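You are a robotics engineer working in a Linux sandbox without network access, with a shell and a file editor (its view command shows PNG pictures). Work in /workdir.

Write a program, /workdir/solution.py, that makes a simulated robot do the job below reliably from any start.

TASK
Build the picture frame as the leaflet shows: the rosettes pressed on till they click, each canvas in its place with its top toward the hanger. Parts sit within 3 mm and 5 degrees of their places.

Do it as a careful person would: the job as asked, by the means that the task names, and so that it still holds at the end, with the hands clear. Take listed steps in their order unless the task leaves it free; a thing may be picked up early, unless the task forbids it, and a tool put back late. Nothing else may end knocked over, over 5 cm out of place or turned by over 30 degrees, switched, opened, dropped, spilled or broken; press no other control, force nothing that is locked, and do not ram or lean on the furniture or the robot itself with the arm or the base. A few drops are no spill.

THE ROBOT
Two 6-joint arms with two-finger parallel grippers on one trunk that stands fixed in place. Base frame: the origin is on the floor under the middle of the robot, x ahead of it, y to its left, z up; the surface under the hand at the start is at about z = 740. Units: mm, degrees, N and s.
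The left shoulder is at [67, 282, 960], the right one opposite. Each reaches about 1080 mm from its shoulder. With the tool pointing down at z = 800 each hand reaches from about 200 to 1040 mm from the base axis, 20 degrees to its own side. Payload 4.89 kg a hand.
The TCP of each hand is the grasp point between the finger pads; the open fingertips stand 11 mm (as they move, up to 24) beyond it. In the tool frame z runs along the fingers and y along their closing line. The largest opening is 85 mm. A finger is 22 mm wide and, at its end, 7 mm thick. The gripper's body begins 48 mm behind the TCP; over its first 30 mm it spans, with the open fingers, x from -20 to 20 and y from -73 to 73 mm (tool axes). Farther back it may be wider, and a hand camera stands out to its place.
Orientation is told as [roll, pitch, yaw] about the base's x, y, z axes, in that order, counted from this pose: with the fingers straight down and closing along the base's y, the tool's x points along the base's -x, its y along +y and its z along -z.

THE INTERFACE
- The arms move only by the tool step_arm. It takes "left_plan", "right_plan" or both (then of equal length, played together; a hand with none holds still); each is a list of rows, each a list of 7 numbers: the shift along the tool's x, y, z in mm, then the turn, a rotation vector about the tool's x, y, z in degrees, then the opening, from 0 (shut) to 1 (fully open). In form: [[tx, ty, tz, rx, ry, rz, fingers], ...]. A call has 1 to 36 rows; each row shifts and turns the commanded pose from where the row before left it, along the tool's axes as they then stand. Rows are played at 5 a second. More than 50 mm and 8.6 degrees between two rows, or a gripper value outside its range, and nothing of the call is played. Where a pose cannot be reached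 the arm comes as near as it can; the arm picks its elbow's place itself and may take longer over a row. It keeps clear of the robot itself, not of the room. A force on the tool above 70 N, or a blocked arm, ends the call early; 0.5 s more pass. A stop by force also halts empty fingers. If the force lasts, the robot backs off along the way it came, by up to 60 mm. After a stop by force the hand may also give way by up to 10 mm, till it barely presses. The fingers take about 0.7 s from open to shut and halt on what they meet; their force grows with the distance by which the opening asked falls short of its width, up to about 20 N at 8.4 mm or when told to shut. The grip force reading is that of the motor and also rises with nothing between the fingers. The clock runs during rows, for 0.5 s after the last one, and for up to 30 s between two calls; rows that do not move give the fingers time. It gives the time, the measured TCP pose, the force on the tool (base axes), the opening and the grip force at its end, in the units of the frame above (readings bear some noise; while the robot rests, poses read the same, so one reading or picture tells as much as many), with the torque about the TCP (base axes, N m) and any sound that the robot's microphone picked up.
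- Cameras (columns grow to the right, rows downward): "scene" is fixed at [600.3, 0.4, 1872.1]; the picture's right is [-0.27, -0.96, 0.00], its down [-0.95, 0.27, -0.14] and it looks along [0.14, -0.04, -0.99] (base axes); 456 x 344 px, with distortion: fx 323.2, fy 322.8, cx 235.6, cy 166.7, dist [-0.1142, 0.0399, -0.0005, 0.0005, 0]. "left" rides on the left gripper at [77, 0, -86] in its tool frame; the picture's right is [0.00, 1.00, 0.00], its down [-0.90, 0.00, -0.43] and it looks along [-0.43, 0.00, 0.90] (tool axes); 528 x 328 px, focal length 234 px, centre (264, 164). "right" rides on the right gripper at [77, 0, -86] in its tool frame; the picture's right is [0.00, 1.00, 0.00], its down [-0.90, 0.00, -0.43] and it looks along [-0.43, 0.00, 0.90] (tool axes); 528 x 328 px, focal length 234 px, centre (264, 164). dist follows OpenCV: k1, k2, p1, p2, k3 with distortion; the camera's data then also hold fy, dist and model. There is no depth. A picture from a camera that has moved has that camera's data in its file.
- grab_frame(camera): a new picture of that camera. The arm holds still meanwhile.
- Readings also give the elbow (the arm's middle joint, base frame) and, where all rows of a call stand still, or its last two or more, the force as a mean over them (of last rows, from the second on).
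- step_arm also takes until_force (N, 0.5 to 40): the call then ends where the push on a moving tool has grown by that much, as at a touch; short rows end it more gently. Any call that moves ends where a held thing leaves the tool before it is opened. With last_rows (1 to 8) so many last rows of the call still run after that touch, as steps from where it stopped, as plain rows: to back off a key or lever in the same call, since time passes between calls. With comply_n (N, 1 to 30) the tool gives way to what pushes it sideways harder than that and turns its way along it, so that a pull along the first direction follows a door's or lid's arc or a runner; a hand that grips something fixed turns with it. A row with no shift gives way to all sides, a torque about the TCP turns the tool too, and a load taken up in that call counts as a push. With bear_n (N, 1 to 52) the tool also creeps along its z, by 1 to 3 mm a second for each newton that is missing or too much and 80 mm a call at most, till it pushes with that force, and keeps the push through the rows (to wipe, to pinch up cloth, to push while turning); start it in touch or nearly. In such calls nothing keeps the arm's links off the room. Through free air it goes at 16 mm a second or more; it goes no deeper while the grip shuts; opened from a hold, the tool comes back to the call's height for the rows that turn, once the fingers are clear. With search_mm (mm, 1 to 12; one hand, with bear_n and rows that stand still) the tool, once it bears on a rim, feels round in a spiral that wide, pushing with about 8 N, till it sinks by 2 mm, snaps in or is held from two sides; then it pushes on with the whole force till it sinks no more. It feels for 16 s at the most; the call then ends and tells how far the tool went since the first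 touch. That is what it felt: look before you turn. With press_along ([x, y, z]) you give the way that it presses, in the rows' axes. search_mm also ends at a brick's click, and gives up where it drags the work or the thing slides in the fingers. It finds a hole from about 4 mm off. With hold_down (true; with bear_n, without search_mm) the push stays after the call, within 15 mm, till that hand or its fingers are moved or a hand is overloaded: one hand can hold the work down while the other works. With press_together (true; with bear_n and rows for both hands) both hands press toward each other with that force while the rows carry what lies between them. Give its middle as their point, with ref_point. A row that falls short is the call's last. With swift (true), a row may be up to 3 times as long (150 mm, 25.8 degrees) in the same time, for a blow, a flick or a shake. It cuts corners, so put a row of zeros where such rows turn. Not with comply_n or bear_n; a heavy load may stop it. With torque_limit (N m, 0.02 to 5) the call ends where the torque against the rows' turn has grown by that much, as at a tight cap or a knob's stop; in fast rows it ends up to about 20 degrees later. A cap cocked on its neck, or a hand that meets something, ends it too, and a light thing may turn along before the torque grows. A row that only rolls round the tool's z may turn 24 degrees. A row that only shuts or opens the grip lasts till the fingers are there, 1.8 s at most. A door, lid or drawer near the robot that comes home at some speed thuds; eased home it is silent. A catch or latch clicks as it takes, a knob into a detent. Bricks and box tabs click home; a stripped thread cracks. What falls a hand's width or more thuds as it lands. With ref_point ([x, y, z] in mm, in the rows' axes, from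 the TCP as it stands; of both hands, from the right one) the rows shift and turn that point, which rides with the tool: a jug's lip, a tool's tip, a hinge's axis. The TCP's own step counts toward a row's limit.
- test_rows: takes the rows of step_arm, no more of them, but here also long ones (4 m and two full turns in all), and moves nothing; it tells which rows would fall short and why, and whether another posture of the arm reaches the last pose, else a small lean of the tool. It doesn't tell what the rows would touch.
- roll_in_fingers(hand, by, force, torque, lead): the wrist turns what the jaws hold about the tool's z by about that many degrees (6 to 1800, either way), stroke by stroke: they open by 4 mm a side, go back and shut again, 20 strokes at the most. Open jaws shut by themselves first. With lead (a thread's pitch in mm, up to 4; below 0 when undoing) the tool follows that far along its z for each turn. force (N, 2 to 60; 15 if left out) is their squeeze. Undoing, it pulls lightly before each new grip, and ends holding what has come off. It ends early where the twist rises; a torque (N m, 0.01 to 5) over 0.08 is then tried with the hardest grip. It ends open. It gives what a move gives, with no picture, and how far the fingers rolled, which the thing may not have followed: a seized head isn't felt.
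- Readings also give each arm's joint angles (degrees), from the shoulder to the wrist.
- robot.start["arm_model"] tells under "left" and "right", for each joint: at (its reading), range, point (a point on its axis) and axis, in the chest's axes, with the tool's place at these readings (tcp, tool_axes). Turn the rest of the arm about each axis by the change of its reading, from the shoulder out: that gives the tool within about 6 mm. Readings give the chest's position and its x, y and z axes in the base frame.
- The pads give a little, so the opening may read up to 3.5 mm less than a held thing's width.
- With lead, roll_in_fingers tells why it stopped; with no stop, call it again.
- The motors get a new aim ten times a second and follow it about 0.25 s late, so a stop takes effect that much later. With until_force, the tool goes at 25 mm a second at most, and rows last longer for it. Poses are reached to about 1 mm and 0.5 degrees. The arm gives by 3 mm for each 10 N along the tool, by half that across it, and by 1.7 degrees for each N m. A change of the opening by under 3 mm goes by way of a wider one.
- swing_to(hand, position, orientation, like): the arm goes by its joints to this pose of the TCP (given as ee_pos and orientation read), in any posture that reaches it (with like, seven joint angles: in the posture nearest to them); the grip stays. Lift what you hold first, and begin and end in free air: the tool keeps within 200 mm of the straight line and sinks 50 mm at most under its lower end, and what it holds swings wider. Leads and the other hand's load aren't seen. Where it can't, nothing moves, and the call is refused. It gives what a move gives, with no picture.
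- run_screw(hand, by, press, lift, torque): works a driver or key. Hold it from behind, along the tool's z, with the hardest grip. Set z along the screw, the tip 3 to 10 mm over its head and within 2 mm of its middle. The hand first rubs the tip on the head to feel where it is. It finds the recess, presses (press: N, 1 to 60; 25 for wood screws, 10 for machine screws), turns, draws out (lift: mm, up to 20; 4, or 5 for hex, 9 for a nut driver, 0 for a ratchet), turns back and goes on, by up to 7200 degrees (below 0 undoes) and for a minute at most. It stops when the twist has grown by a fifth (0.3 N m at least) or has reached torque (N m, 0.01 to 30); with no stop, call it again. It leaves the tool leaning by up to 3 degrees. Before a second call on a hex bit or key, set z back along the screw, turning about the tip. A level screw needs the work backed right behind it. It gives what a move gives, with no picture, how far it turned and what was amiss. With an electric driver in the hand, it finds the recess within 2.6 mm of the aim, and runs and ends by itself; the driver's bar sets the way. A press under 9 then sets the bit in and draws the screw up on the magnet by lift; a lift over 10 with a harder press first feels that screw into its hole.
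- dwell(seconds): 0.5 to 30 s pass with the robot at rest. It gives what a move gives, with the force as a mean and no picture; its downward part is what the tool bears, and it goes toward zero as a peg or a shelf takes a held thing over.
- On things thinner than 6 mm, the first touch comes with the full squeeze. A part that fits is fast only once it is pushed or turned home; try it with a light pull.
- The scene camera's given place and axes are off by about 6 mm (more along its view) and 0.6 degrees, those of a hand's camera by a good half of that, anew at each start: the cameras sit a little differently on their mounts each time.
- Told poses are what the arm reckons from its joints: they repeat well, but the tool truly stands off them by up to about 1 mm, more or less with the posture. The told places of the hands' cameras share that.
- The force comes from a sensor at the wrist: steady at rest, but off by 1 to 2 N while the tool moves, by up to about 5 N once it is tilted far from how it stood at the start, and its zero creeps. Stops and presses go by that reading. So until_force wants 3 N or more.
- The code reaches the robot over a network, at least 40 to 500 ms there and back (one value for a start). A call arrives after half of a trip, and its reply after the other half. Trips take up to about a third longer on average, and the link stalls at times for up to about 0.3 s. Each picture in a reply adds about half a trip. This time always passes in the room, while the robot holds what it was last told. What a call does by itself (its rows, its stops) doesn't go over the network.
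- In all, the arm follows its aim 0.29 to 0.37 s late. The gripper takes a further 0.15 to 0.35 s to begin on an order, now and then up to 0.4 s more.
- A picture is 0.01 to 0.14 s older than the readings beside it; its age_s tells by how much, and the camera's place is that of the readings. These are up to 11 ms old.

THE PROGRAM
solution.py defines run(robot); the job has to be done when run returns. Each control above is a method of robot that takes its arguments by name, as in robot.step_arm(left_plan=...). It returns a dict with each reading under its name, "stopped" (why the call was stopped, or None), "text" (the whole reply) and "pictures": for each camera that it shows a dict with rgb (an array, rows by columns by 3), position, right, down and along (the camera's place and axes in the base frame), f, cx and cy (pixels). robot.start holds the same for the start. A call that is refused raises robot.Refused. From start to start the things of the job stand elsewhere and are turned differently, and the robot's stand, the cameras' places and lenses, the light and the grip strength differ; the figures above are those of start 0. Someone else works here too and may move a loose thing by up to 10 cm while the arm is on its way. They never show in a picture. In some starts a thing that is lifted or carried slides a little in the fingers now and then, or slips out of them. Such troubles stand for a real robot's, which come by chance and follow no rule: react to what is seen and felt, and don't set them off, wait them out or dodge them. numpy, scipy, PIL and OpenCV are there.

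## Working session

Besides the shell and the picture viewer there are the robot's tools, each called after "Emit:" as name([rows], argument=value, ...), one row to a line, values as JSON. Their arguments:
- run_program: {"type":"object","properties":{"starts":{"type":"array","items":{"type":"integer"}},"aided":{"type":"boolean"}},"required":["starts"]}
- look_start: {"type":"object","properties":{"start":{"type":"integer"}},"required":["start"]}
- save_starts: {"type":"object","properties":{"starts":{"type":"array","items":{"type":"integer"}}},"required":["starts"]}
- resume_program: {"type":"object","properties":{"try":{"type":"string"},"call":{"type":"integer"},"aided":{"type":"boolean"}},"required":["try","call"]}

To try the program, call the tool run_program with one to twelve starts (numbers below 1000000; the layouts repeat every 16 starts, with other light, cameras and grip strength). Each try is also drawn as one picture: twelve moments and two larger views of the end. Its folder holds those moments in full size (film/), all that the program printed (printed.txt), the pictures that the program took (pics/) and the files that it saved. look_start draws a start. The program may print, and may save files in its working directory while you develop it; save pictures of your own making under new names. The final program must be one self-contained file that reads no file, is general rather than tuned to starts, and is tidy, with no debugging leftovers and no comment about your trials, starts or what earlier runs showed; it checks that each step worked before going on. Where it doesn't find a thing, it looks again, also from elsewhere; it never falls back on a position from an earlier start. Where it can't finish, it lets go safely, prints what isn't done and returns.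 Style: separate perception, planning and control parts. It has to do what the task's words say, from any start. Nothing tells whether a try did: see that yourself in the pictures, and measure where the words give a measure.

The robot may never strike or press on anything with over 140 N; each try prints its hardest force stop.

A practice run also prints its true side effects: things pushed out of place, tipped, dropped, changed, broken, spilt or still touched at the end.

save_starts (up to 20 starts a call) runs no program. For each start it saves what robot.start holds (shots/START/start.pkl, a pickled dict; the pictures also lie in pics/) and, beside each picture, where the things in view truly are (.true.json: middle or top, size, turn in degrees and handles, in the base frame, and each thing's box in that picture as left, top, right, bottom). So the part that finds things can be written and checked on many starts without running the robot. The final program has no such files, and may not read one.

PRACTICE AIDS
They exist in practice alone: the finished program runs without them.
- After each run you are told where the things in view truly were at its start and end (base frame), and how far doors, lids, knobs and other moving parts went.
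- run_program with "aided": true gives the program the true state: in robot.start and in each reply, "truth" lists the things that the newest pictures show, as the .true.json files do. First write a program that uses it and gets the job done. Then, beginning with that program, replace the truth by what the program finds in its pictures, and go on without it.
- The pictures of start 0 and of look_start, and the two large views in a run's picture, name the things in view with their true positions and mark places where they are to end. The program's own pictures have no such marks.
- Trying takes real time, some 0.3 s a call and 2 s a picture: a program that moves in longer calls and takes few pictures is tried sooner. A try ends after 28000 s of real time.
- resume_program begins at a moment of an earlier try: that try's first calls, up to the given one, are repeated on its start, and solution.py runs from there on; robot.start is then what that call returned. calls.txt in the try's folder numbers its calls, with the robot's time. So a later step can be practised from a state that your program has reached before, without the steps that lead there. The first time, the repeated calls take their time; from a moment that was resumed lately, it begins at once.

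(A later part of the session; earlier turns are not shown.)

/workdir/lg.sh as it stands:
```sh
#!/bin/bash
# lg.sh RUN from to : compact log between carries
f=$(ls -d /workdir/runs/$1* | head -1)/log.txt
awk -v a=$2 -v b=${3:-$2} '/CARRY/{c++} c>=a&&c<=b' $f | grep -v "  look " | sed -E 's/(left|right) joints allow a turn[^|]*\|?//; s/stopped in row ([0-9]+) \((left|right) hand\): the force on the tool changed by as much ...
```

Emit:
run_program(starts=[27,28,29,30,32,33,34,37,40,41,42,47])

```text
start 27: the program ran to its end; ended at 896 s after 370 calls; force stops 0; side effects: none; picture: runs/014_start27/film.png
truly, at the start (base frame, mm): backing board middle [843.0, 58.0, 754.0], turned -91.0 degrees; long frame rail middle [667.0, 61.0, 747.0], turned 85.0 degrees; short frame rail middle [838.0, -163.0, 747.0], turned 21.0 degrees; long frame rail middle [721.0, 50.0, 747.0], turned -90.0 degrees; short frame rail middle [974.0, -255.0, 747.0], turned -19.0 degrees; long divider middle [1019.0, 332.0, 746.0], turned 83.0 degrees; short divider middle [887.0, -380.0, 746.0], turned 32.0 degrees; short divider middle [737.0, -440.0, 746.0], turned -22.0 degrees; small hill canvas middle [887.0, 494.0, 749.0], turned -3.0 degrees; small palm canvas middle [664.0, 268.0, 749.0], turned 173.0 degrees; small sunflower canvas middle [898.0, 352.0, 749.0], turned 76.0 degrees; small harbour canvas middle [1002.0, 13.0, 749.0], turned 129.0 degrees; small cat canvas middle [675.0, 436.0, 749.0], turned -66.0 degrees; small poppy canvas middle [798.0, 405.0, 749.0], turned -163.0 degrees; corner rosette middle [651.0, -245.0, 747.0], turned -90.0 degrees; corner rosette middle [841.0, -245.0, 747.0], turned 44.0 degrees
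truly, at the end (base frame, mm): backing board middle [845.0, 58.0, 754.0], turned -91.0 degrees; long frame rail middle [767.0, 60.0, 755.0], turned -91.0 degrees; short frame rail middle [832.0, -68.0, 755.0], turned -1.0 degrees; long frame rail middle [902.0, 57.0, 755.0], turned 89.0 degrees; short frame rail middle [836.0, 186.0, 755.0], turned -1.0 degrees; long divider middle [835.0, 59.0, 754.0], turned -91.0 degrees; short divider middle [835.0, 98.0, 754.0], turned -1.0 degrees; short divider middle [834.0, 19.0, 754.0], turned 179.0 degrees; small hill canvas middle [867.0, 138.0, 760.0], turned -91.0 degrees; small palm canvas middle [864.0, 59.0, 760.0], turned -91.0 degrees; small sunflower canvas middle [863.0, -20.0, 760.0], turned -91.0 degrees; small harbour canvas middle [806.0, 139.0, 760.0], turned -91.0 degrees; small cat canvas middle [804.0, 60.0, 760.0], turned -91.0 degrees; small poppy canvas middle [803.0, -21.0, 760.0], turned -91.0 degrees; corner rosette middle [769.0, 187.0, 769.0], turned 180.0 degrees; corner rosette middle [899.0, -70.0, 769.0], turned -47.0 degrees
the short divider sits badly in the fingers
the frame is built
calls 370 views 117 real 1384s (steps 1049 pics 216 cpu 65 mem 293)

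start 28: the program ran to its end; ended at 940 s after 432 calls; force stops 0; side effects: none; picture: runs/014_start28/film.png
truly, at the start (base frame, mm): backing board middle [866.0, 43.0, 754.0], turned -89.0 degrees; long frame rail middle [652.0, 0.0, 747.0], turned -93.0 degrees; short frame rail middle [871.0, -146.0, 747.0], turned -10.0 degrees; long frame rail middle [718.0, 18.0, 747.0], turned -96.0 degrees; short frame rail middle [932.0, -208.0, 747.0], turned -5.0 degrees; long divider middle [1004.0, 120.0, 746.0], turned -92.0 degrees; short divider middle [809.0, -276.0, 746.0], turned 79.0 degrees; short divider middle [904.0, -297.0, 746.0], turned 135.0 degrees; small hill canvas middle [844.0, 439.0, 749.0], turned 63.0 degrees; small palm canvas middle [916.0, 260.0, 749.0], turned 95.0 degrees; small sunflower canvas middle [836.0, 284.0, 749.0], turned -68.0 degrees; small harbour canvas middle [955.0, 405.0, 749.0], turned 34.0 degrees; small cat canvas middle [700.0, 394.0, 749.0], turned -90.0 degrees; small poppy canvas middle [693.0, 263.0, 749.0], turned 100.0 degrees; corner rosette middle [850.0, -435.0, 747.0], turned 44.0 degrees; corner rosette middle [729.0, -163.0, 747.0], turned 52.0 degrees
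truly, at the end (base frame, mm): backing board middle [865.0, 44.0, 754.0], turned -89.0 degrees; long frame rail middle [922.0, 45.0, 755.0], turned 91.0 degrees; short frame rail middle [851.0, 170.0, 755.0], turned 1.0 degrees; long frame rail middle [787.0, 42.0, 755.0], turned 91.0 degrees; short frame rail middle [857.0, -84.0, 755.0], turned 2.0 degrees; long divider middle [854.0, 43.0, 754.0], turned -89.0 degrees; short divider middle [855.0, 4.0, 754.0], turned 2.0 degrees; short divider middle [853.0, 83.0, 754.0], turned 1.0 degrees; small hill canvas middle [883.0, 123.0, 760.0], turned -89.0 degrees; small palm canvas middle [886.0, 44.0, 760.0], turned -89.0 degrees; small sunflower canvas middle [886.0, -36.0, 760.0], turned -88.0 degrees; small harbour canvas middle [822.0, 123.0, 760.0], turned -89.0 degrees; small cat canvas middle [824.0, 43.0, 760.0], turned -89.0 degrees; small poppy canvas middle [826.0, -38.0, 760.0], turned -89.0 degrees; corner rosette middle [925.0, -82.0, 769.0], turned -44.0 degrees; corner rosette middle [919.0, 172.0, 769.0], turned -44.0 degrees
the left arm was stopped: stopped in row 8 (left hand): the held thing left the tool; the commanded pose is now the measured one
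the short divider sits badly in the fingers
the frame is built
calls 432 views 137 real 1523s (steps 1179 pics 210 cpu 79 mem 319)

start 29: the program ran to its end; ended at 1539 s after 688 calls; force stops 0; side effects: none; picture: runs/014_start29/film.png
truly, at the start (base frame, mm): backing board middle [869.0, -20.0, 754.0], turned -90.0 degrees; long frame rail middle [661.0, -32.0, 747.0], turned -88.0 degrees; short frame rail middle [925.0, -211.0, 747.0], turned 1.0 degrees; long frame rail middle [741.0, -26.0, 747.0], turned -87.0 degrees; short frame rail middle [875.0, -293.0, 747.0], turned 6.0 degrees; long divider middle [1007.0, -3.0, 746.0], turned 88.0 degrees; short divider middle [960.0, -408.0, 746.0], turned -17.0 degrees; short divider middle [768.0, -372.0, 746.0], turned 91.0 degrees; small hill canvas middle [701.0, 398.0, 749.0], turned -107.0 degrees; small palm canvas middle [817.0, 317.0, 749.0], turned -8.0 degrees; small sunflower canvas middle [834.0, 468.0, 749.0], turned 121.0 degrees; small harbour canvas middle [927.0, 359.0, 749.0], turned 179.0 degrees; small cat canvas middle [883.0, 202.0, 749.0], turned -2.0 degrees; small poppy canvas middle [987.0, 192.0, 749.0], turned 156.0 degrees; corner rosette middle [691.0, -354.0, 747.0], turned -23.0 degrees; corner rosette middle [673.0, -211.0, 747.0], turned 50.0 degrees
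truly, at the end (base frame, mm): backing board middle [868.0, -16.0, 754.0], turned -90.0 degrees; long frame rail middle [925.0, -16.0, 755.0], turned -90.0 degrees; short frame rail middle [857.0, 112.0, 755.0], turned 0.0 degrees; long frame rail middle [789.0, -16.0, 755.0], turned 90.0 degrees; short frame rail middle [857.0, -144.0, 755.0], turned 0.0 degrees; long divider middle [858.0, -15.0, 754.0], turned -90.0 degrees; short divider middle [858.0, 24.0, 754.0], turned 0.0 degrees; short divider middle [858.0, -55.0, 754.0], turned 0.0 degrees; small hill canvas middle [889.0, 63.0, 760.0], turned -90.0 degrees; small palm canvas middle [817.0, 317.0, 749.0], turned -8.0 degrees; small sunflower canvas middle [888.0, -96.0, 760.0], turned -90.0 degrees; small harbour canvas middle [826.0, 64.0, 760.0], turned -90.0 degrees; small cat canvas middle [826.0, -15.0, 760.0], turned -90.0 degrees; small poppy canvas middle [829.0, -95.0, 760.0], turned -90.0 degrees; corner rosette middle [790.0, 111.0, 769.0], turned -91.0 degrees; corner rosette middle [925.0, 111.0, 769.0], turned -44.0 degrees
the long rail has left the fingers
the short rail sits badly in the fingers
the short divider sits badly in the fingers
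no way to fetch the palm canvas
no way to fetch the palm canvas
no way to fetch the palm canvas
no way to fetch the palm canvas
no way to fetch the palm canvas
no way to fetch the palm canvas
no way to fetch the palm canvas
no way to fetch the palm canvas
no way to fetch the palm canvas
no way to fetch the palm canvas
no way to fetch the palm canvas
no way to fetch the palm canvas
no way to fetch the palm canvas
no way to fetch the palm canvas
no way to fetch the palm canvas
not done: palm canvas
calls 688 views 241 real 2079s (steps 1612 pics 338 cpu 89 mem 433)

start 30: the program ran to its end; ended at 725 s after 370 calls; force stops 0; side effects: none; picture: runs/014_start30/film.png
truly, at the start (base frame, mm): backing board middle [851.0, 86.0, 754.0], turned -91.0 degrees; long frame rail middle [656.0, 85.0, 747.0], turned -94.0 degrees; short frame rail middle [822.0, -112.0, 747.0], turned -7.0 degrees; long frame rail middle [720.0, 86.0, 747.0], turned -93.0 degrees; short frame rail middle [817.0, -361.0, 747.0], turned 149.0 degrees; long divider middle [979.0, 156.0, 746.0], turned -96.0 degrees; short divider middle [1025.0, 27.0, 746.0], turned 95.0 degrees; short divider middle [698.0, -155.0, 746.0], turned -85.0 degrees; small hill canvas middle [843.0, 452.0, 749.0], turned 105.0 degrees; small palm canvas middle [711.0, 297.0, 749.0], turned 149.0 degrees; small sunflower canvas middle [963.0, 504.0, 749.0], turned 21.0 degrees; small harbour canvas middle [961.0, 354.0, 749.0], turned -14.0 degrees; small cat canvas middle [687.0, 440.0, 749.0], turned 139.0 degrees; small poppy canvas middle [830.0, 333.0, 749.0], turned 13.0 degrees; corner rosette middle [951.0, -123.0, 747.0], turned 65.0 degrees; corner rosette middle [748.0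, -225.0, 747.0], turned 98.0 degrees
truly, at the end (base frame, mm): backing board middle [851.0, 86.0, 754.0], turned -91.0 degrees; long frame rail middle [773.0, 88.0, 755.0], turned 89.0 degrees; short frame rail middle [842.0, 214.0, 755.0], turned -1.0 degrees; long frame rail middle [908.0, 85.0, 755.0], turned 89.0 degrees; short frame rail middle [837.0, -41.0, 755.0], turned -2.0 degrees; long divider middle [839.0, 88.0, 754.0], turned 89.0 degrees; short divider middle [840.0, 127.0, 754.0], turned 179.0 degrees; short divider middle [839.0, 47.0, 754.0], turned 179.0 degrees; small hill canvas middle [872.0, 167.0, 760.0], turned -91.0 degrees; small palm canvas middle [870.0, 87.0, 760.0], turned -91.0 degrees; small sunflower canvas middle [868.0, 7.0, 760.0], turned -91.0 degrees; small harbour canvas middle [811.0, 168.0, 760.0], turned -91.0 degrees; small cat canvas middle [809.0, 88.0, 760.0], turned -91.0 degrees; small poppy canvas middle [808.0, 8.0, 760.0], turned -91.0 degrees; corner rosette middle [905.0, -42.0, 769.0], turned 44.0 degrees; corner rosette middle [910.0, 212.0, 769.0], turned 43.0 degrees
the long divider is not where it was
the frame is built
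calls 370 views 115 real 1198s (steps 918 pics 159 cpu 69 mem 291)

start 32: the program ran to its end; ended at 1120 s after 438 calls; force stops 0; side effects: none; picture: runs/014_start32/film.png
truly, at the start (base frame, mm): backing board middle [906.0, -50.0, 754.0], turned -90.0 degrees; long frame rail middle [715.0, -81.0, 747.0], turned -85.0 degrees; short frame rail middle [936.0, -232.0, 747.0], turned 2.0 degrees; long frame rail middle [782.0, -15.0, 747.0], turned -89.0 degrees; short frame rail middle [917.0, -326.0, 747.0], turned -41.0 degrees; long divider middle [1041.0, 38.0, 746.0], turned -86.0 degrees; short divider middle [751.0, -367.0, 746.0], turned -122.0 degrees; short divider middle [716.0, -512.0, 746.0], turned 74.0 degrees; small hill canvas middle [751.0, 299.0, 749.0], turned -105.0 degrees; small palm canvas middle [982.0, 162.0, 749.0], turned 88.0 degrees; small sunflower canvas middle [1008.0, 365.0, 749.0], turned -40.0 degrees; small harbour canvas middle [726.0, 188.0, 749.0], turned 136.0 degrees; small cat canvas middle [867.0, 262.0, 749.0], turned 4.0 degrees; small poppy canvas middle [891.0, 165.0, 749.0], turned 132.0 degrees; corner rosette middle [787.0, -267.0, 747.0], turned -52.0 degrees; corner rosette middle [975.0, -495.0, 747.0], turned 52.0 degrees
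truly, at the end (base frame, mm): backing board middle [906.0, -50.0, 754.0], turned -90.0 degrees; long frame rail middle [827.0, -49.0, 755.0], turned 90.0 degrees; short frame rail middle [895.0, 78.0, 755.0], turned 0.0 degrees; long frame rail middle [963.0, -50.0, 755.0], turned -90.0 degrees; short frame rail middle [895.0, -178.0, 755.0], turned 180.0 degrees; long divider middle [894.0, -49.0, 754.0], turned -90.0 degrees; short divider middle [894.0, -9.0, 754.0], turned 180.0 degrees; short divider middle [894.0, -89.0, 754.0], turned 0.0 degrees; small hill canvas middle [925.0, 30.0, 760.0], turned -90.0 degrees; small palm canvas middle [925.0, -50.0, 760.0], turned -90.0 degrees; small sunflower canvas middle [925.0, -128.0, 760.0], turned -90.0 degrees; small harbour canvas middle [864.0, 30.0, 760.0], turned -90.0 degrees; small cat canvas middle [864.0, -48.0, 760.0], turned -90.0 degrees; small poppy canvas middle [863.0, -130.0, 760.0], turned -90.0 degrees; corner rosette middle [827.0, 78.0, 769.0], turned -135.0 degrees; corner rosette middle [962.0, -177.0, 769.0], turned 134.0 degrees
the harbour canvas does not show in its place
no way to fetch the harbour canvas
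the frame is built
calls 438 views 137 real 1559s (steps 1201 pics 242 cpu 76 mem 332)

start 33: the program ran to its end; ended at 712 s after 373 calls; force stops 0; side effects: none; picture: runs/014_start33/film.png
truly, at the start (base frame, mm): backing board middle [856.0, 8.0, 754.0], turned -90.0 degrees; long frame rail middle [669.0, -48.0, 747.0], turned 85.0 degrees; short frame rail middle [862.0, -206.0, 747.0], turned 4.0 degrees; long frame rail middle [731.0, 2.0, 747.0], turned -90.0 degrees; short frame rail middle [879.0, -260.0, 747.0], turned 0.0 degrees; long divider middle [994.0, -16.0, 746.0], turned -97.0 degrees; short divider middle [840.0, -318.0, 746.0], turned 8.0 degrees; short divider middle [756.0, -431.0, 746.0], turned -149.0 degrees; small hill canvas middle [785.0, 301.0, 749.0], turned -58.0 degrees; small palm canvas middle [942.0, 194.0, 749.0], turned -1.0 degrees; small sunflower canvas middle [890.0, 307.0, 749.0], turned -156.0 degrees; small harbour canvas middle [863.0, 406.0, 749.0], turned -60.0 degrees; small cat canvas middle [675.0, 379.0, 749.0], turned 8.0 degrees; small poppy canvas middle [685.0, 215.0, 749.0], turned -70.0 degrees; corner rosette middle [1105.0, -207.0, 747.0], turned 145.0 degrees; corner rosette middle [726.0, -190.0, 747.0], turned 39.0 degrees
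truly, at the end (base frame, mm): backing board middle [855.0, 10.0, 754.0], turned -90.0 degrees; long frame rail middle [912.0, 9.0, 755.0], turned -90.0 degrees; short frame rail middle [843.0, -118.0, 755.0], turned 0.0 degrees; long frame rail middle [776.0, 11.0, 755.0], turned 90.0 degrees; short frame rail middle [845.0, 138.0, 755.0], turned 0.0 degrees; long divider middle [843.0, 10.0, 754.0], turned 89.0 degrees; short divider middle [843.0, -30.0, 754.0], turned 0.0 degrees; short divider middle [844.0, 49.0, 754.0], turned 179.0 degrees; small hill canvas middle [875.0, 91.0, 760.0], turned -90.0 degrees; small palm canvas middle [874.0, 9.0, 760.0], turned -90.0 degrees; small sunflower canvas middle [874.0, -71.0, 760.0], turned -90.0 degrees; small harbour canvas middle [813.0, 90.0, 760.0], turned -90.0 degrees; small cat canvas middle [813.0, 9.0, 760.0], turned -90.0 degrees; small poppy canvas middle [812.0, -71.0, 760.0], turned -90.0 degrees; corner rosette middle [912.0, 136.0, 769.0], turned 45.0 degrees; corner rosette middle [777.0, 138.0, 769.0], turned -48.0 degrees
the frame is built
calls 373 views 115 real 1168s (steps 908 pics 155 cpu 65 mem 290)

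start 34: the program ran to its end; ended at 855 s after 381 calls; force stops 0; side effects: none; picture: runs/014_start34/film.png
truly, at the start (base frame, mm): backing board middle [852.0, 106.0, 754.0], turned -90.0 degrees; long frame rail middle [665.0, 85.0, 747.0], turned -93.0 degrees; short frame rail middle [881.0, -140.0, 747.0], turned 6.0 degrees; long frame rail middle [727.0, 122.0, 747.0], turned -93.0 degrees; short frame rail middle [727.0, -410.0, 747.0], turned 74.0 degrees; long divider middle [989.0, 73.0, 746.0], turned 84.0 degrees; short divider middle [891.0, -336.0, 746.0], turned -83.0 degrees; short divider middle [735.0, -131.0, 746.0], turned -46.0 degrees; small hill canvas middle [811.0, 348.0, 749.0], turned 177.0 degrees; small palm canvas middle [665.0, 379.0, 749.0], turned 138.0 degrees; small sunflower canvas middle [930.0, 570.0, 749.0], turned -14.0 degrees; small harbour canvas middle [1057.0, 356.0, 749.0], turned 168.0 degrees; small cat canvas middle [950.0, 424.0, 749.0], turned -115.0 degrees; small poppy canvas middle [738.0, 563.0, 749.0], turned 119.0 degrees; corner rosette middle [740.0, -234.0, 747.0], turned -95.0 degrees; corner rosette middle [762.0, -290.0, 747.0], turned 101.0 degrees
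truly, at the end (base frame, mm): backing board middle [852.0, 108.0, 754.0], turned -90.0 degrees; long frame rail middle [773.0, 108.0, 755.0], turned 90.0 degrees; short frame rail middle [842.0, 236.0, 755.0], turned 0.0 degrees; long frame rail middle [908.0, 108.0, 755.0], turned 90.0 degrees; short frame rail middle [840.0, -20.0, 755.0], turned 0.0 degrees; long divider middle [841.0, 107.0, 754.0], turned 90.0 degrees; short divider middle [840.0, 67.0, 754.0], turned 0.0 degrees; short divider middle [841.0, 147.0, 754.0], turned -180.0 degrees; small hill canvas middle [871.0, 188.0, 760.0], turned -90.0 degrees; small palm canvas middle [871.0, 108.0, 760.0], turned -90.0 degrees; small sunflower canvas middle [870.0, 27.0, 760.0], turned -90.0 degrees; small harbour canvas middle [811.0, 188.0, 760.0], turned -90.0 degrees; small cat canvas middle [810.0, 106.0, 760.0], turned -90.0 degrees; small poppy canvas middle [810.0, 28.0, 760.0], turned -90.0 degrees; corner rosette middle [774.0, 235.0, 769.0], turned -136.0 degrees; corner rosette middle [773.0, -19.0, 769.0], turned 0.0 degrees
the left arm was stopped: stopped in row 7 (left hand): the held thing left the tool; the commanded pose is now the measured one
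the short divider is not where it was
the short divider is not where it was
the frame is built
calls 381 views 121 real 1316s (steps 1017 pics 184 cpu 66 mem 299)

start 37: the program ran to its end; ended at 789 s after 409 calls; force stops 0; side effects: none; picture: runs/014_start37/film.png
truly, at the start (base frame, mm): backing board middle [844.0, -28.0, 754.0], turned -88.0 degrees; long frame rail middle [651.0, -118.0, 747.0], turned -89.0 degrees; short frame rail middle [699.0, -363.0, 747.0], turned 71.0 degrees; long frame rail middle [707.0, -58.0, 747.0], turned -89.0 degrees; short frame rail middle [885.0, -279.0, 747.0], turned -12.0 degrees; long divider middle [990.0, -104.0, 746.0], turned 81.0 degrees; short divider middle [1019.0, -302.0, 746.0], turned 108.0 degrees; short divider middle [1006.0, -440.0, 746.0], turned 80.0 degrees; small hill canvas middle [925.0, 383.0, 749.0], turned 161.0 degrees; small palm canvas middle [663.0, 145.0, 749.0], turned 11.0 degrees; small sunflower canvas middle [990.0, 135.0, 749.0], turned -94.0 degrees; small harbour canvas middle [961.0, 280.0, 749.0], turned -91.0 degrees; small cat canvas middle [876.0, 201.0, 749.0], turned 110.0 degrees; small poppy canvas middle [693.0, 259.0, 749.0], turned 151.0 degrees; corner rosette middle [773.0, -401.0, 747.0], turned 89.0 degrees; corner rosette middle [768.0, -543.0, 747.0], turned -170.0 degrees
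truly, at the end (base frame, mm): backing board middle [842.0, -28.0, 754.0], turned -87.0 degrees; long frame rail middle [899.0, -26.0, 755.0], turned 93.0 degrees; short frame rail middle [825.0, 99.0, 755.0], turned 3.0 degrees; long frame rail middle [763.0, -32.0, 755.0], turned 93.0 degrees; short frame rail middle [837.0, -157.0, 755.0], turned -177.0 degrees; long divider middle [830.0, -28.0, 754.0], turned -87.0 degrees; short divider middle [829.0, 11.0, 754.0], turned -177.0 degrees; short divider middle [832.0, -68.0, 754.0], turned 3.0 degrees; small hill canvas middle [857.0, 53.0, 760.0], turned -87.0 degrees; small palm canvas middle [860.0, -27.0, 760.0], turned -87.0 degrees; small sunflower canvas middle [864.0, -108.0, 760.0], turned -87.0 degrees; small harbour canvas middle [796.0, 50.0, 760.0], turned -87.0 degrees; small cat canvas middle [800.0, -30.0, 760.0], turned -87.0 degrees; small poppy canvas middle [804.0, -110.0, 760.0], turned -87.0 degrees; corner rosette middle [770.0, -160.0, 769.0], turned 2.0 degrees; corner rosette middle [892.0, 102.0, 769.0], turned 94.0 degrees
the long divider is not where it was
the short divider is not where it was
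the frame is built
calls 409 views 123 real 1322s (steps 1033 pics 180 cpu 67 mem 301)

start 40: the program ran to its end; ended at 654 s after 348 calls; force stops 0; side effects: none; picture: runs/014_start40/film.png
truly, at the start (base frame, mm): backing board middle [855.0, -73.0, 754.0], turned -93.0 degrees; long frame rail middle [662.0, -137.0, 747.0], turned -85.0 degrees; short frame rail middle [891.0, -305.0, 747.0], turned 5.0 degrees; long frame rail middle [726.0, -94.0, 747.0], turned -91.0 degrees; short frame rail middle [882.0, -365.0, 747.0], turned -3.0 degrees; long divider middle [1031.0, -68.0, 746.0], turned 93.0 degrees; short divider middle [807.0, -451.0, 746.0], turned -176.0 degrees; short divider middle [717.0, -527.0, 746.0], turned -121.0 degrees; small hill canvas middle [987.0, 152.0, 749.0], turned -76.0 degrees; small palm canvas middle [751.0, 130.0, 749.0], turned 124.0 degrees; small sunflower canvas middle [882.0, 149.0, 749.0], turned 49.0 degrees; small harbour canvas middle [978.0, 308.0, 749.0], turned -177.0 degrees; small cat canvas middle [758.0, 282.0, 749.0], turned 98.0 degrees; small poppy canvas middle [658.0, 267.0, 749.0], turned 167.0 degrees; corner rosette middle [798.0, -255.0, 747.0], turned 83.0 degrees; corner rosette middle [837.0, -565.0, 747.0], turned -170.0 degrees
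truly, at the end (base frame, mm): backing board middle [856.0, -72.0, 754.0], turned -93.0 degrees; long frame rail middle [913.0, -75.0, 755.0], turned 87.0 degrees; short frame rail middle [851.0, 56.0, 755.0], turned -3.0 degrees; long frame rail middle [777.0, -69.0, 755.0], turned 87.0 degrees; short frame rail middle [839.0, -199.0, 755.0], turned -3.0 degrees; long divider middle [844.0, -72.0, 754.0], turned -93.0 degrees; short divider middle [842.0, -111.0, 754.0], turned 177.0 degrees; short divider middle [846.0, -33.0, 754.0], turned 177.0 degrees; small hill canvas middle [877.0, 7.0, 760.0], turned -92.0 degrees; small palm canvas middle [875.0, -73.0, 760.0], turned -93.0 degrees; small sunflower canvas middle [870.0, -152.0, 760.0], turned -93.0 degrees; small harbour canvas middle [817.0, 10.0, 760.0], turned -93.0 degrees; small cat canvas middle [813.0, -70.0, 760.0], turned -93.0 degrees; small poppy canvas middle [810.0, -149.0, 760.0], turned -93.0 degrees; corner rosette middle [783.0, 58.0, 769.0], turned -3.0 degrees; corner rosette middle [906.0, -202.0, 769.0], turned 88.0 degrees
the long rail is not where it was
the frame is built
calls 348 views 112 real 1071s (steps 811 pics 139 cpu 64 mem 289)

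start 41: the program ran to its end; ended at 761 s after 353 calls; force stops 0; side effects: none; picture: runs/014_start41/film.png
truly, at the start (base frame, mm): backing board middle [853.0, 56.0, 754.0], turned -90.0 degrees; long frame rail middle [650.0, 17.0, 747.0], turned 78.0 degrees; short frame rail middle [753.0, -433.0, 747.0], turned 136.0 degrees; long frame rail middle [729.0, 43.0, 747.0], turned -88.0 degrees; short frame rail middle [939.0, -177.0, 747.0], turned 8.0 degrees; long divider middle [918.0, -115.0, 746.0], turned -177.0 degrees; short divider middle [837.0, -317.0, 746.0], turned 4.0 degrees; short divider middle [681.0, -297.0, 746.0], turned -1.0 degrees; small hill canvas middle [824.0, 299.0, 749.0], turned 41.0 degrees; small palm canvas middle [678.0, 239.0, 749.0], turned -100.0 degrees; small sunflower canvas middle [698.0, 377.0, 749.0], turned -55.0 degrees; small harbour canvas middle [973.0, 246.0, 749.0], turned -160.0 degrees; small cat canvas middle [993.0, 397.0, 749.0], turned -141.0 degrees; small poppy canvas middle [759.0, 494.0, 749.0], turned -123.0 degrees; corner rosette middle [819.0, -200.0, 747.0], turned -41.0 degrees; corner rosette middle [930.0, -315.0, 747.0], turned 167.0 degrees
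truly, at the end (base frame, mm): backing board middle [854.0, 55.0, 754.0], turned -90.0 degrees; long frame rail middle [775.0, 55.0, 755.0], turned -90.0 degrees; short frame rail middle [842.0, -72.0, 755.0], turned 0.0 degrees; long frame rail middle [911.0, 55.0, 755.0], turned 90.0 degrees; short frame rail middle [843.0, 183.0, 755.0], turned 0.0 degrees; long divider middle [843.0, 57.0, 754.0], turned -90.0 degrees; short divider middle [843.0, 17.0, 755.0], turned 180.0 degrees; short divider middle [843.0, 96.0, 755.0], turned 0.0 degrees; small hill canvas middle [874.0, 136.0, 760.0], turned -90.0 degrees; small palm canvas middle [873.0, 57.0, 760.0], turned -90.0 degrees; small sunflower canvas middle [872.0, -23.0, 760.0], turned -90.0 degrees; small harbour canvas middle [813.0, 137.0, 760.0], turned -91.0 degrees; small cat canvas middle [812.0, 57.0, 760.0], turned -90.0 degrees; small poppy canvas middle [812.0, -25.0, 760.0], turned -90.0 degrees; corner rosette middle [775.0, -72.0, 769.0], turned -136.0 degrees; corner rosette middle [910.0, -72.0, 769.0], turned 89.0 degrees
the long rail is not where it was
the short divider is not where it was
the frame is built
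calls 353 views 113 real 1194s (steps 908 pics 180 cpu 63 mem 288)

start 42: the program ran to its end; ended at 781 s after 388 calls; force stops 0; side effects: none; picture: runs/014_start42/film.png
truly, at the start (base frame, mm): backing board middle [864.0, 10.0, 754.0], turned -85.0 degrees; long frame rail middle [654.0, 20.0, 747.0], turned -87.0 degrees; short frame rail middle [738.0, -221.0, 747.0], turned 178.0 degrees; long frame rail middle [728.0, -1.0, 747.0], turned 93.0 degrees; short frame rail middle [961.0, -215.0, 747.0], turned 29.0 degrees; long divider middle [1030.0, 74.0, 746.0], turned 86.0 degrees; short divider middle [932.0, -305.0, 746.0], turned -175.0 degrees; short divider middle [740.0, -480.0, 746.0], turned -27.0 degrees; small hill canvas middle [848.0, 309.0, 749.0], turned -107.0 degrees; small palm canvas middle [686.0, 228.0, 749.0], turned -7.0 degrees; small sunflower canvas middle [943.0, 274.0, 749.0], turned -89.0 degrees; small harbour canvas middle [663.0, 326.0, 749.0], turned -100.0 degrees; small cat canvas middle [882.0, 424.0, 749.0], turned 153.0 degrees; small poppy canvas middle [1039.0, 310.0, 749.0], turned -67.0 degrees; corner rosette middle [726.0, -171.0, 747.0], turned 64.0 degrees; corner rosette middle [751.0, -381.0, 747.0], turned -145.0 degrees
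truly, at the end (base frame, mm): backing board middle [865.0, 11.0, 754.0], turned -85.0 degrees; long frame rail middle [922.0, 16.0, 755.0], turned 95.0 degrees; short frame rail middle [843.0, 138.0, 755.0], turned -175.0 degrees; long frame rail middle [786.0, 4.0, 755.0], turned -85.0 degrees; short frame rail middle [864.0, -117.0, 755.0], turned 5.0 degrees; long divider middle [854.0, 12.0, 754.0], turned 95.0 degrees; short divider middle [857.0, -28.0, 755.0], turned -175.0 degrees; short divider middle [850.0, 51.0, 755.0], turned -175.0 degrees; small hill canvas middle [878.0, 93.0, 760.0], turned -85.0 degrees; small palm canvas middle [883.0, 14.0, 760.0], turned -85.0 degrees; small sunflower canvas middle [890.0, -65.0, 760.0], turned -85.0 degrees; small harbour canvas middle [816.0, 88.0, 760.0], turned -85.0 degrees; small cat canvas middle [823.0, 9.0, 760.0], turned -85.0 degrees; small poppy canvas middle [830.0, -71.0, 760.0], turned -85.0 degrees; corner rosette middle [911.0, 143.0, 769.0], turned -39.0 degrees; corner rosette middle [797.0, -122.0, 769.0], turned 139.0 degrees
the right arm was stopped: stopped in row 12 (right hand): the held thing left the tool; the commanded pose is now the measured one
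the frame is built
calls 388 views 115 real 1245s (steps 979 pics 155 cpu 63 mem 291)

start 47: the program ran to its end; ended at 833 s after 372 calls; force stops 0; side effects: none; picture: runs/014_start47/film.png
truly, at the start (base frame, mm): backing board middle [850.0, -48.0, 754.0], turned 87.0 degrees; long frame rail middle [667.0, -120.0, 747.0], turned -85.0 degrees; short frame rail middle [806.0, -243.0, 747.0], turned 4.0 degrees; long frame rail middle [721.0, -50.0, 747.0], turned -90.0 degrees; short frame rail middle [823.0, -302.0, 747.0], turned 169.0 degrees; long divider middle [1008.0, -27.0, 746.0], turned -108.0 degrees; short divider middle [886.0, -369.0, 746.0], turned -17.0 degrees; short divider middle [976.0, -278.0, 746.0], turned -51.0 degrees; small hill canvas middle [1047.0, 282.0, 749.0], turned -100.0 degrees; small palm canvas middle [821.0, 176.0, 749.0], turned 176.0 degrees; small sunflower canvas middle [864.0, 382.0, 749.0], turned -44.0 degrees; small harbour canvas middle [708.0, 353.0, 749.0], turned -110.0 degrees; small cat canvas middle [725.0, 182.0, 749.0], turned -155.0 degrees; small poppy canvas middle [925.0, 240.0, 749.0], turned 133.0 degrees; corner rosette middle [702.0, -299.0, 747.0], turned -136.0 degrees; corner rosette middle [764.0, -374.0, 747.0], turned 25.0 degrees
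truly, at the end (base frame, mm): backing board middle [848.0, -45.0, 754.0], turned 84.0 degrees; long frame rail middle [927.0, -53.0, 755.0], turned -96.0 degrees; short frame rail middle [872.0, 81.0, 755.0], turned 174.0 degrees; long frame rail middle [791.0, -39.0, 755.0], turned 84.0 degrees; short frame rail middle [847.0, -173.0, 755.0], turned 174.0 degrees; long divider middle [859.0, -45.0, 754.0], turned -95.0 degrees; short divider middle [855.0, -85.0, 754.0], turned 175.0 degrees; short divider middle [863.0, -6.0, 754.0], turned -6.0 degrees; small hill canvas middle [821.0, -124.0, 760.0], turned 84.0 degrees; small palm canvas middle [828.0, -43.0, 760.0], turned 84.0 degrees; small sunflower canvas middle [836.0, 37.0, 760.0], turned 84.0 degrees; small harbour canvas middle [883.0, -128.0, 760.0], turned 84.0 degrees; small cat canvas middle [889.0, -47.0, 760.0], turned 84.0 degrees; small poppy canvas middle [896.0, 31.0, 760.0], turned 85.0 degrees; corner rosette middle [939.0, 74.0, 769.0], turned -142.0 degrees; corner rosette middle [804.0, 87.0, 769.0], turned 129.0 degrees
the long rail has left the fingers
the frame is built
calls 372 views 113 real 1314s (steps 1046 pics 164 cpu 64 mem 289)
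```

```bash
cd /workdir; python3 sm.py 014 x | cut -c1-260; echo; cat runs/014*/log.txt | grep -c "'until_force': 10"; python3 sm.py 014 | grep -c dipSTOP; python3 sm.py 014 | grep "canvas\|canva\|canv\|can " | grep -o "h[0-9.-]* " | sort -t h -k2 -n | awk '{a[NR]=$1} END{print NR,a[1],a[int(NR*.1)],a[int(NR/2)],a[int(NR*.9)],a[NR-1],a[NR]}'
```

```text
== 014_start27
 5 rosette       r x0 y0 l0 w22 m2 sup 0.82/0.81/0.94 h5.5 S-0.2,0.0,-0.8 snap V0.84(0.6,-0.2,0.0,1.3)
11 short divider r x-21 y0 l0 w8 m0 sup 0.90/0.92/0.91 !short divider sits badly in the fing!
13 short divider r x-21 y180 l0 w8 m1 sup 1.00/0.94/0.76 h2.2 rub h-0.7 V1.00(-0.6,1.0,0.0,-0.1)
== 014_start28
 4 short rail    l x-18 y0 l-15 w23 m0 sup 0.09/0.00/0.00 !left arm was stopped: stopped in row! V0.16(-2.3,-1.5,0.0,2.5) <STRAY short rail 41, 42, 43 None>
 5 short rail    l x26 y0 l-30 w23 m4 sup 0.99/0.91/0.66 h12.2 S-0.4,-0.5,-1.7 h-2.4 h-1.4 V0.97(-0.1,-0.1,0.0,-0.1)
12 short divider r x-21 y0 l0 w8 m10 sup 0.93/0.92/0.86 h6.2 h6.3 h6.5 h6.3 h12.1 !short divider sits badly in the fing!
== 014_start29
 2 long rail     r x58 y180 l-15 w23 m0 sup 0.68/0.00/0.00 !long rail has left the fingers!
 4 short rail    r x0 y0 l0 w23 m0 sup 0.71/0.65/0.90 !short rail sits badly in the fingers!
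 5 short rail    r x1 y0 l-7 w23 m3 sup 0.73/0.76/0.89 h3.9 S-0.4,3.7,-4.6 h-1.1 h-0.8 V0.46(-0.3,0.1,0.0,-0.0)
 7 rosette       r x0 y0 l0 w22 m2 sup 0.61/0.76/0.92 h6.4 S-1.2,-1.0,-6.8 snap V0.86(0.5,-0.3,0.0,0.8)
14 short divider r x-21 y0 l0 w8 m13 sup 0.90/0.83/0.81 h7.2 h7.0 h7.1 h6.9 h4.5 rub h4.3 rub h4.2 !short divider sits badly in the fing!
15 short divider l x-21 y180 l0 w8 m5 sup 1.00/0.99/0.67 h2.7 rub h-0.5 V1.00(0.2,1.2,-0.0,-0.3)
== 014_start30
 9 long divider  l x0 y0 l0 side-10 w8 * m0 sup 0.08/0.00/0.00 !long divider is not where it was!
== 014_start32
11 short divider r x-21 y0 l0 w8 m9 sup 0.98/1.00/0.74 h6.4 h3.1 rub h0.0 V1.00(-0.5,1.6,0.0,-0.4)
21 palm canvas   r x-6 y0 l22 w50 m0 sup 0.08/0.97/0.67 dip h0.1 h-0.0 V0.89(0.3,0.1,-0.0,-0.4) V0.83(-0.9,0.4,-0.0,-0.1) V0.94(0.2,0.5,-0.0,0.1) V0.72(-1.1,1.4,-0.0,0.3) V0.40(-0.7,-0.4,-0.0,-0.6) !harbour canvas does not show in its ! V0.37(-0.2,-0.2,-0.0,-0
== 014_start33
== 014_start34
11 short divider l x-21 y0 l0 w8 m0 sup 0.32/0.00/0.00 !left arm was stopped: stopped in row!
12 short divider l x-21 y0 l0 w8 m0 sup 0.00/0.00/0.00 !short divider is not where it was!
14 short divider r x-21 y0 l0 w8 m0 sup 0.41/0.00/0.00 !short divider is not where it was!
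== 014_start37
 3 short rail    r x0 y0 l0 w23 m7 sup 0.93/0.92/0.94 h14.1 S-0.4,0.3,-0.7 h-0.2 h-0.1 V0.97(-0.7,0.0,0.0,0.1)
 9 long divider  r x13 y0 l37 w8 m0 sup 0.03/0.00/0.00 !long divider is not where it was!
12 short divider r x-21 y0 l0 w8 m13 sup 0.90/1.00/0.81 h6.9 h6.7 h3.5 rub h0.6 V1.00(0.1,0.8,0.0,0.1)
14 short divider r x-21 y0 l0 w8 m0 sup 0.11/0.00/0.00 !short divider is not where it was!
15 short divider r x-20 y0 l-7 w8 m6 sup 0.98/0.89/0.82 h7.6 h1.2 rub h1.1 rub h0.8 V1.00(-0.6,0.3,0.0,-0.1)
== 014_start40
 2 long rail     r x50 y180 l0 w23 m0 sup 0.00/0.00/0.00 !long rail is not where it was!
== 014_start41
 1 long rail     l x-41 y0 l7 w23 m0 sup 0.00/0.00/0.00 !long rail is not where it was!
 5 short rail    r x-38 y0 l-15 w23 m3 sup 0.99/0.88/0.82 h6.2 S0.1,0.0,-5.6 h-0.5 h-0.4 V0.82(-0.4,-0.0,0.0,-0.2)
11 short divider r x-21 y0 l0 w8 m0 sup 0.11/0.00/0.00 !short divider is not where it was!
13 short divider l x-20 y0 l-7 w8 m8 sup 1.00/0.98/0.76 h5.7 h5.8 h2.5 rub h-0.2 V1.00(-0.5,0.9,0.0,-0.3)
== 014_start42
 2 long rail     l x-48 y0 l-15 w23 m7 sup 0.82/0.69/0.84 h7.5 S-1.5,-0.6,-7.2 h-0.0 h0.3 c3.7 V0.83(-0.1,-0.0,0.0,0.1)
 3 short rail    r x1 y0 l-7 w23 m2 sup 0.91/0.91/0.87 h11.9 S0.2,-0.5,-1.7 h-1.7 h-1.2 V0.98(-0.6,0.0,0.0,0.4)
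 4 short rail    l x1 y0 l-7 w23 m9 sup 0.66/0.85/0.86 h13.6 S-1.3,0.3,-6.1 h7.3 h7.2 h7.4 S-1.2,0.4,-6.0 h0.5 h0.6 V0.97(-0.2,0.0,0.0,0.1)
 8 rosette       r x0 y0 l0 w22 m2 sup 0.87/0.84/0.71 h5.7 S0.0,-0.3,-0.8 snap V0.68(0.3,0.1,0.0,1.0)
10 long divider  l x0 y0 l0 w8 m4 sup 0.94/0.87/0.83 h1.1 rub h0.9 h0.8 V0.98(0.1,0.7,0.0,-0.1)
12 short divider r x-21 y0 l0 w8 m0 sup 0.76/0.00/0.00 !right arm was stopped: stopped in ro!
== 014_start47
 1 long rail     l x-41 y0 l7 w23 m0 sup 0.18/0.00/0.00 !long rail has left the fingers!
 4 short rail    r x0 y180 l0 w23 m1 sup 0.97/0.94/0.90 h7.0 S-0.1,-0.4,-0.6 h-0.9 h-0.6 V0.95(0.3,0.1,0.0,-0.2)
 5 short rail    r x19 y0 l7 w23 m2 sup 0.96/0.83/0.92 h7.4 S1.6,3.5,-7.3 h0.2 h0.8 V0.97(-0.1,-0.1,0.0,-0.2)
11 short divider r x-21 y0 l0 w8 m3 sup 1.00/0.89/0.83 h4.7 rub h1.7 rub h0.5 V1.00(0.8,-0.2,0.0,-0.1)

71
0
122 h-0.8 h-0.5 h0.0 h0.6 h0.9 h1.0
```

```bash
cd /workdir; for a in "014_start27 11" "014_start28 12" "014_start29 14" "014_start37 12" "014_start41 13" "014_start32 11"; do echo "== $a"; W=150 ./lg.sh $a | grep -E "CARRY|touch|height|held|wall|SETB| try " | grep -v "try 0" | cut -d' ' -f2-; done
```

```text
== 014_start27 11
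CARRY short divider [ 888.2 -379.79] right x-21 yaw0 lean0 side0 w8 slack 14.0 -> right short divider cost 0.29 real 786s
try 1 1.00 [-0.62 0.09 2.19 0. 0.4 0.03]
held short divider [72] sup 1.00 moved [-0.62 0.09 2.19 0. 0.4 0.03] at [832.55 19.2 784.32] -0.4
wall long divider [72] sup 0.97 moved [ 0.21 0.07 0. 0. 0. -0.04] at [832.79 58.52 748.64] -90.6
SETBACK the short divider sits badly in the fingers
try 1 0.93 [ 0.84 -0.23 -1.35 -0. -0.9 -0.07]
held short divider [73] sup 0.92 moved [-0.05 -0.2 -0.04 0.01 -0.01 -0.09] at [699.89 -0.09 782.25] -90.2
== 014_start28 12
CARRY short divider [ 904.37 -296.98] right x-21 yaw0 lean0 side0 w8 slack 14.0 -> right short divider cost 0.24 real 892s
try 1 1.00 [-0.69 -0.1 1.33 -0.03 0.13 0.07]
held short divider [83] sup 1.00 moved [-0.01 -0.03 0.13 -0.02 -0.11 0.1 ] at [852.75 3.25 782.96] 1.9
wall long divider [83] sup 0.97 moved [-0.05 0.27 0.01 0. 0. -0.11] at [854.7 43.74 748.08] -88.8
touch -0.09 0.42 next [ 0.1 -0.2]
height 6.2
height 6.2
height 6.2
held short divider [84] sup 1.00 moved [ 0.15 0.02 0.12 0.01 -0.12 -0. ] at [855.64 4.36 754.32] 1.4
height 6.3
try 1 0.92 [-1.12 -0.1 1.45 0. 0.58 -0.04]
held short divider [85] sup 0.92 moved [-0.16 0. 0.1 0.09 -0.07 -0.07] at [855.37 4.16 781.82] 1.3
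wall long divider [85] sup 0.97 moved [-0.16 -0.15 0. 0. 0. -0.1 ] at [854.83 43.66 748.17] -88.9
touch -0.04 -0.48 next [0.4 0. ]
height 6.5
height 6.5
height 6.5
held short divider [86] sup 1.00 moved [ 0.11 0. 0.05 0. -0.03 0.06] at [855.7 3.35 754.68] 1.4
height 6.5
try 1 1.00 [-1.05 -0.09 1.27 -0.03 0.69 -0.03]
held short divider [87] sup 1.00 moved [-0.16 -0.02 0.05 -0.01 -0.01 -0.02] at [855.63 3.32 781.62] 1.4
wall long divider [87] sup 0.96 moved [-0. 0. 0. 0. 0. -0.02] at [854.82 43.8 748.23] -88.9
touch 0.46 0.44 next [-0.6 0. ]
height 6.3
height 6.3
height 6.3
held short divider [88] sup 1.00 moved [ 0.11 0.02 0.02 0.02 -0. 0.01] at [856.14 4.45 754.55] 1.4
height 6.3
try 1 0.92 [-0.85 -0.05 0.99 0.04 0.55 -0.05]
held short divider [89] sup 0.92 moved [-0.15 0.01 0.03 0.07 -0. -0.06] at [855.69 4.57 782.28] 1.3
wall long divider [89] sup 0.98 moved [-0.07 0.01 0. 0. -0. 0.03] at [854.77 43.97 748.06] -88.9
touch -0.41 0.02 next [ 0.7 -0.2]
height 6.3
height 6.3
height 6.3
held short divider [90] sup 1.00 moved [0.12 0.01 0.01 0.01 0.01 0.07] at [855.3 4.12 754.46] 1.5
height 6.3
try 1 1.00 [-0.99 -0.12 1.21 -0.09 0.72 -0.01]
held short divider [91] sup 1.00 moved [-0.13 -0.06 0.03 -0.05 0.01 -0.02] at [854.63 3.23 782.51] 1.5
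wall long divider [91] sup 0.97 moved [-0.02 -0.05 0. 0. -0. 0.07] at [854.77 43.64 748.16] -88.7
touch 1.15 0.47 next [ 0.6 -0.3]
height 12.1
height 12.1
height 12.1
try 1 1.00 [-0.53 -0.06 1.77 -0.11 -0.98 0.04]
held short divider [92] sup 1.00 moved [-0.53 -0.06 1.77 -0.11 -0.98 0.04] at [855.97 4.3 784.81] 1.9
wall long divider [92] sup 0.97 moved [ 0. -0. 0. 0. -0. 0.05] at [854.98 44.09 748.07] -88.8
SETBACK the short divider sits badly in the fingers
try 1 0.96 [ 0.56 0.06 -0.55 -0. -0.29 -0.04]
held short divider [93] sup 0.96 moved [ 0.17 0.04 -0.02 -0. 0.01 -0.04] at [719.79 19.39 781.47] 89.7
== 014_start29 14
CARRY short divider [ 961.13 -408.19] right x-21 yaw0 lean0 side0 w8 slack 14.0 -> left short divider cost 0.31 real 932s
try 1 1.00 [-0.71 -0.02 -0.33 0.01 3.31 -0.02]
held short divider [85] sup 1.00 moved [-0.71 -0.02 -0.33 0.01 3.31 -0.02] at [858.24 24.32 784.06] -0.4
wall long divider [85] sup 0.98 moved [ 0.03 -0.04 0. 0. -0. 0.01] at [857.67 -16.32 749.07] -90.2
touch 0.08 0.93 next [ 0. -0.1]
height 7.2
height 7.2
height 7.2
held short divider [86] sup 1.00 moved [ 0.1 0.01 0.02 -0. 0.02 0.02] at [857.99 24.48 756.31] 0.0
height 7.2
try 1 1.00 [-0.66 0.02 0.62 0.06 0.41 -0.02]
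held short divider [87] sup 1.00 moved [-0.09 0. -0. 0.05 0.03 -0.01] at [858. 24.25 782.8 ] 0.0
wall long divider [87] sup 0.99 moved [-0.09 0.12 0. 0. -0. 0.03] at [858.06 -16.2 749.09] -90.2
touch 0.18 -0.18 next [-0.4 0. ]
height 7.0
height 7.0
height 7.0
held short divider [88] sup 1.00 moved [ 0.05 0.01 0.03 -0. 0. 0.02] at [858.42 23.48 756.18] 0.0
height 7.1
try 1 1.00 [-0.67 0.02 0.64 0.05 0.42 -0.04]
held short divider [89] sup 1.00 moved [-0.09 0. -0. 0.04 0.03 -0.03] at [858.02 23.38 782.47] 0.0
wall long divider [89] sup 0.99 moved [-0.04 0.05 0. 0. -0. 0.01] at [857.93 -16.23 749.28] -90.2
touch -0.31 -0.22 next [0.5 0.1]
height 6.9
height 6.9
height 6.9
held short divider [90] sup 1.00 moved [ 0.05 -0. 0.04 -0.01 -0.01 0.02] at [857.79 23.38 756.21] -0.5
height 6.9
try 1 0.99 [-0.74 0.04 0.76 0.04 0.43 -0.03]
held short divider [91] sup 0.99 moved [-0.07 0.01 0.02 0.03 0.01 -0.02] at [857.8 23.49 782.52] -0.5
wall long divider [91] sup 0.98 moved [-0. -0.02 0. 0. -0. 0.01] at [858.01 -16.17 749.25] -90.2
touch 1.03 -0.01 next [-0.4 0.2]
height 4.5
height 4.3
height 4.2
held short divider [92] sup 0.83 moved [-2.17 -0.14 0.05 -0.01 -0.03 -0.2 ] at [856.1 22.65 753.43] -0.5
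height 4.2
try 1 0.36 [ 1.05 0.17 3.32 0.15 -4. 0.11]
try 2 0.99 [ 1.57 0.19 4.57 0.13 -5.81 0.16]
held short divider [93] sup 0.96 moved [ 1.57 0.19 4.57 0.13 -5.81 0.16] at [857.74 22.56 787.21] -0.3
wall long divider [93] sup 0.99 moved [ 0.52 -0.12 -0. 0. -0. 0.01] at [858.06 -16.91 749.61] -90.1
SETBACK the short divider sits badly in the fingers
try 1 0.92 [ 1.34 -0.2 -2.03 0.04 -1.35 0.08]
held short divider [94] sup 0.92 moved [ 1.34 -0.2 -2.03 0.04 -1.35 0.08] at [719.11 -1.55 779.9 ] -89.8
== 014_start37 12
CARRY short divider [ 920. -220.] right x-21 yaw0 lean0 side0 w8 slack 14.0 -> right short divider cost 0.18 real 722s
try 1 1.00 [-0.33 0.01 0.34 0.17 0.45 -0.1 ]
held short divider [72] sup 1.00 moved [-0.01 0. -0.05 0.16 0.07 -0.1 ] at [833.05 -69.76 781.1 ] 2.5
wall long divider [72] sup 0.97 moved [ 0.07 0.06 0. 0. 0. -0.03] at [831.96 -29.09 747.44] -87.3
touch 0.56 -0.57 next [-0.1 0.1]
height 6.9
height 6.9
height 6.9
held short divider [73] sup 1.00 moved [-0.04 0. -0.01 0.02 0.04 0.06] at [834.34 -69.48 754.26] 2.5
height 6.9
try 1 1.00 [-0.37 0.04 0.51 0.09 0.42 -0.04]
held short divider [74] sup 1.00 moved [ 0.02 0.03 -0.01 0.09 0.04 -0.03] at [833.75 -69.65 781.54] 2.5
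wall long divider [74] sup 0.97 moved [ 0.03 0.03 0. 0. 0. -0.01] at [831.84 -29.3 747.39] -87.4
touch 0.44 0.85 next [-0.2 0. ]
height 6.7
height 6.7
height 6.7
held short divider [75] sup 1.00 moved [-0.04 -0.01 0.01 -0. 0.01 0.03] at [834.03 -68.29 754.29] 2.5
height 6.7
try 1 1.00 [-0.22 0.01 0.34 0.05 0.22 -0.02]
held short divider [76] sup 1.00 moved [ 0.02 0.01 0.01 0.05 0.01 -0.02] at [833.45 -68.68 782. ] 2.5
wall long divider [76] sup 0.97 moved [-0.01 0.05 0. 0. 0. 0.05] at [832.25 -29.07 747.32] -87.3
touch -0.43 -0.47 next [0. 0.1]
height 3.5
height 0.6
height 0.6
held short divider [77] sup 1.00 moved [-0.05 -0.02 0. -0. 0.02 -0.01] at [833.89 -67.97 747.87] 2.7
height 0.6
== 014_start41 13
CARRY short divider [ 680.72 -296.96] left x-20 yaw0 lean-7 side0 w8 slack 14.0 -> left short divider cost 0.37 real 727s
try 1 0.98 [-0.3 0.06 1.21 0.11 0.17 0.02]
held short divider [76] sup 0.98 moved [ 0.5 0.04 0.16 0.08 -0.13 0.02] at [842.04 95. 781.26] 0.2
wall long divider [76] sup 0.99 moved [ 0.19 0.24 0. 0. -0. 0.05] at [842.59 55.31 748.26] -90.1
touch -0.37 0.02 next [0.3 0. ]
height 5.7
height 5.7
height 5.7
held short divider [77] sup 1.00 moved [ 0.05 -0.01 0.13 -0. -0.11 0.02] at [842.33 95.13 754.26] 0.2
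height 5.8
try 1 0.97 [-0.97 0.05 1.1 0.11 0.48 -0.04]
held short divider [78] sup 0.98 moved [-0.09 0.02 0.07 0.07 -0.03 -0.03] at [841.61 94.6 782.16] 0.2
wall long divider [78] sup 1.00 moved [ 0.07 0.2 0. 0. 0. -0.05] at [842.51 54.86 748.35] -90.0
touch -0.23 0.24 next [ 0.5 -0.1]
height 2.5
height -0.2
height -0.2
held short divider [79] sup 1.00 moved [ 0.04 0. 0.05 -0. -0.02 0.03] at [841.87 95.9 748.23] -0.3
height -0.2
== 014_start32 11
CARRY short divider [ 716.11 -511.76] right x-21 yaw0 lean0 side0 w8 slack 14.0 -> right short divider cost 0.32 real 740s
try 1 1.00 [-0.13 0.01 0.08 -0.01 0.22 0.12]
held short divider [70] sup 1.00 moved [-0.02 0.02 -0.04 -0.01 0.06 0.12] at [895.66 -91.4 779.96] -0.2
wall long divider [70] sup 0.96 moved [ 0.16 -0.01 -0. 0. -0. 0.01] at [894.81 -50.68 747.5 ] -89.9
touch 0.49 -0.02 next [-0.3 0. ]
height 6.4
height 6.4
height 6.4
held short divider [71] sup 1.00 moved [ 0.02 -0.03 0.01 0. -0.01 -0.03] at [895.39 -90.63 753.88] 0.3
height 6.4
try 1 1.00 [-0.16 -0.01 0.17 -0.02 0.21 -0.01]
held short divider [72] sup 1.00 moved [-0.01 0. -0.02 -0.02 0.04 -0. ] at [894.47 -90.62 781.75] 0.3
wall long divider [72] sup 0.95 moved [ 0.04 -0.03 -0. 0. -0. -0.03] at [894.5 -51.04 747.51] -89.9
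touch -0.12 -0.18 next [-0.4 0.2]
height 3.1
height 0.0
height 0.0
held short divider [73] sup 1.00 moved [ 0.21 -0.01 0.01 -0. -0. -0. ] at [894.33 -89.42 747.49] -0.2
height 0.0
```

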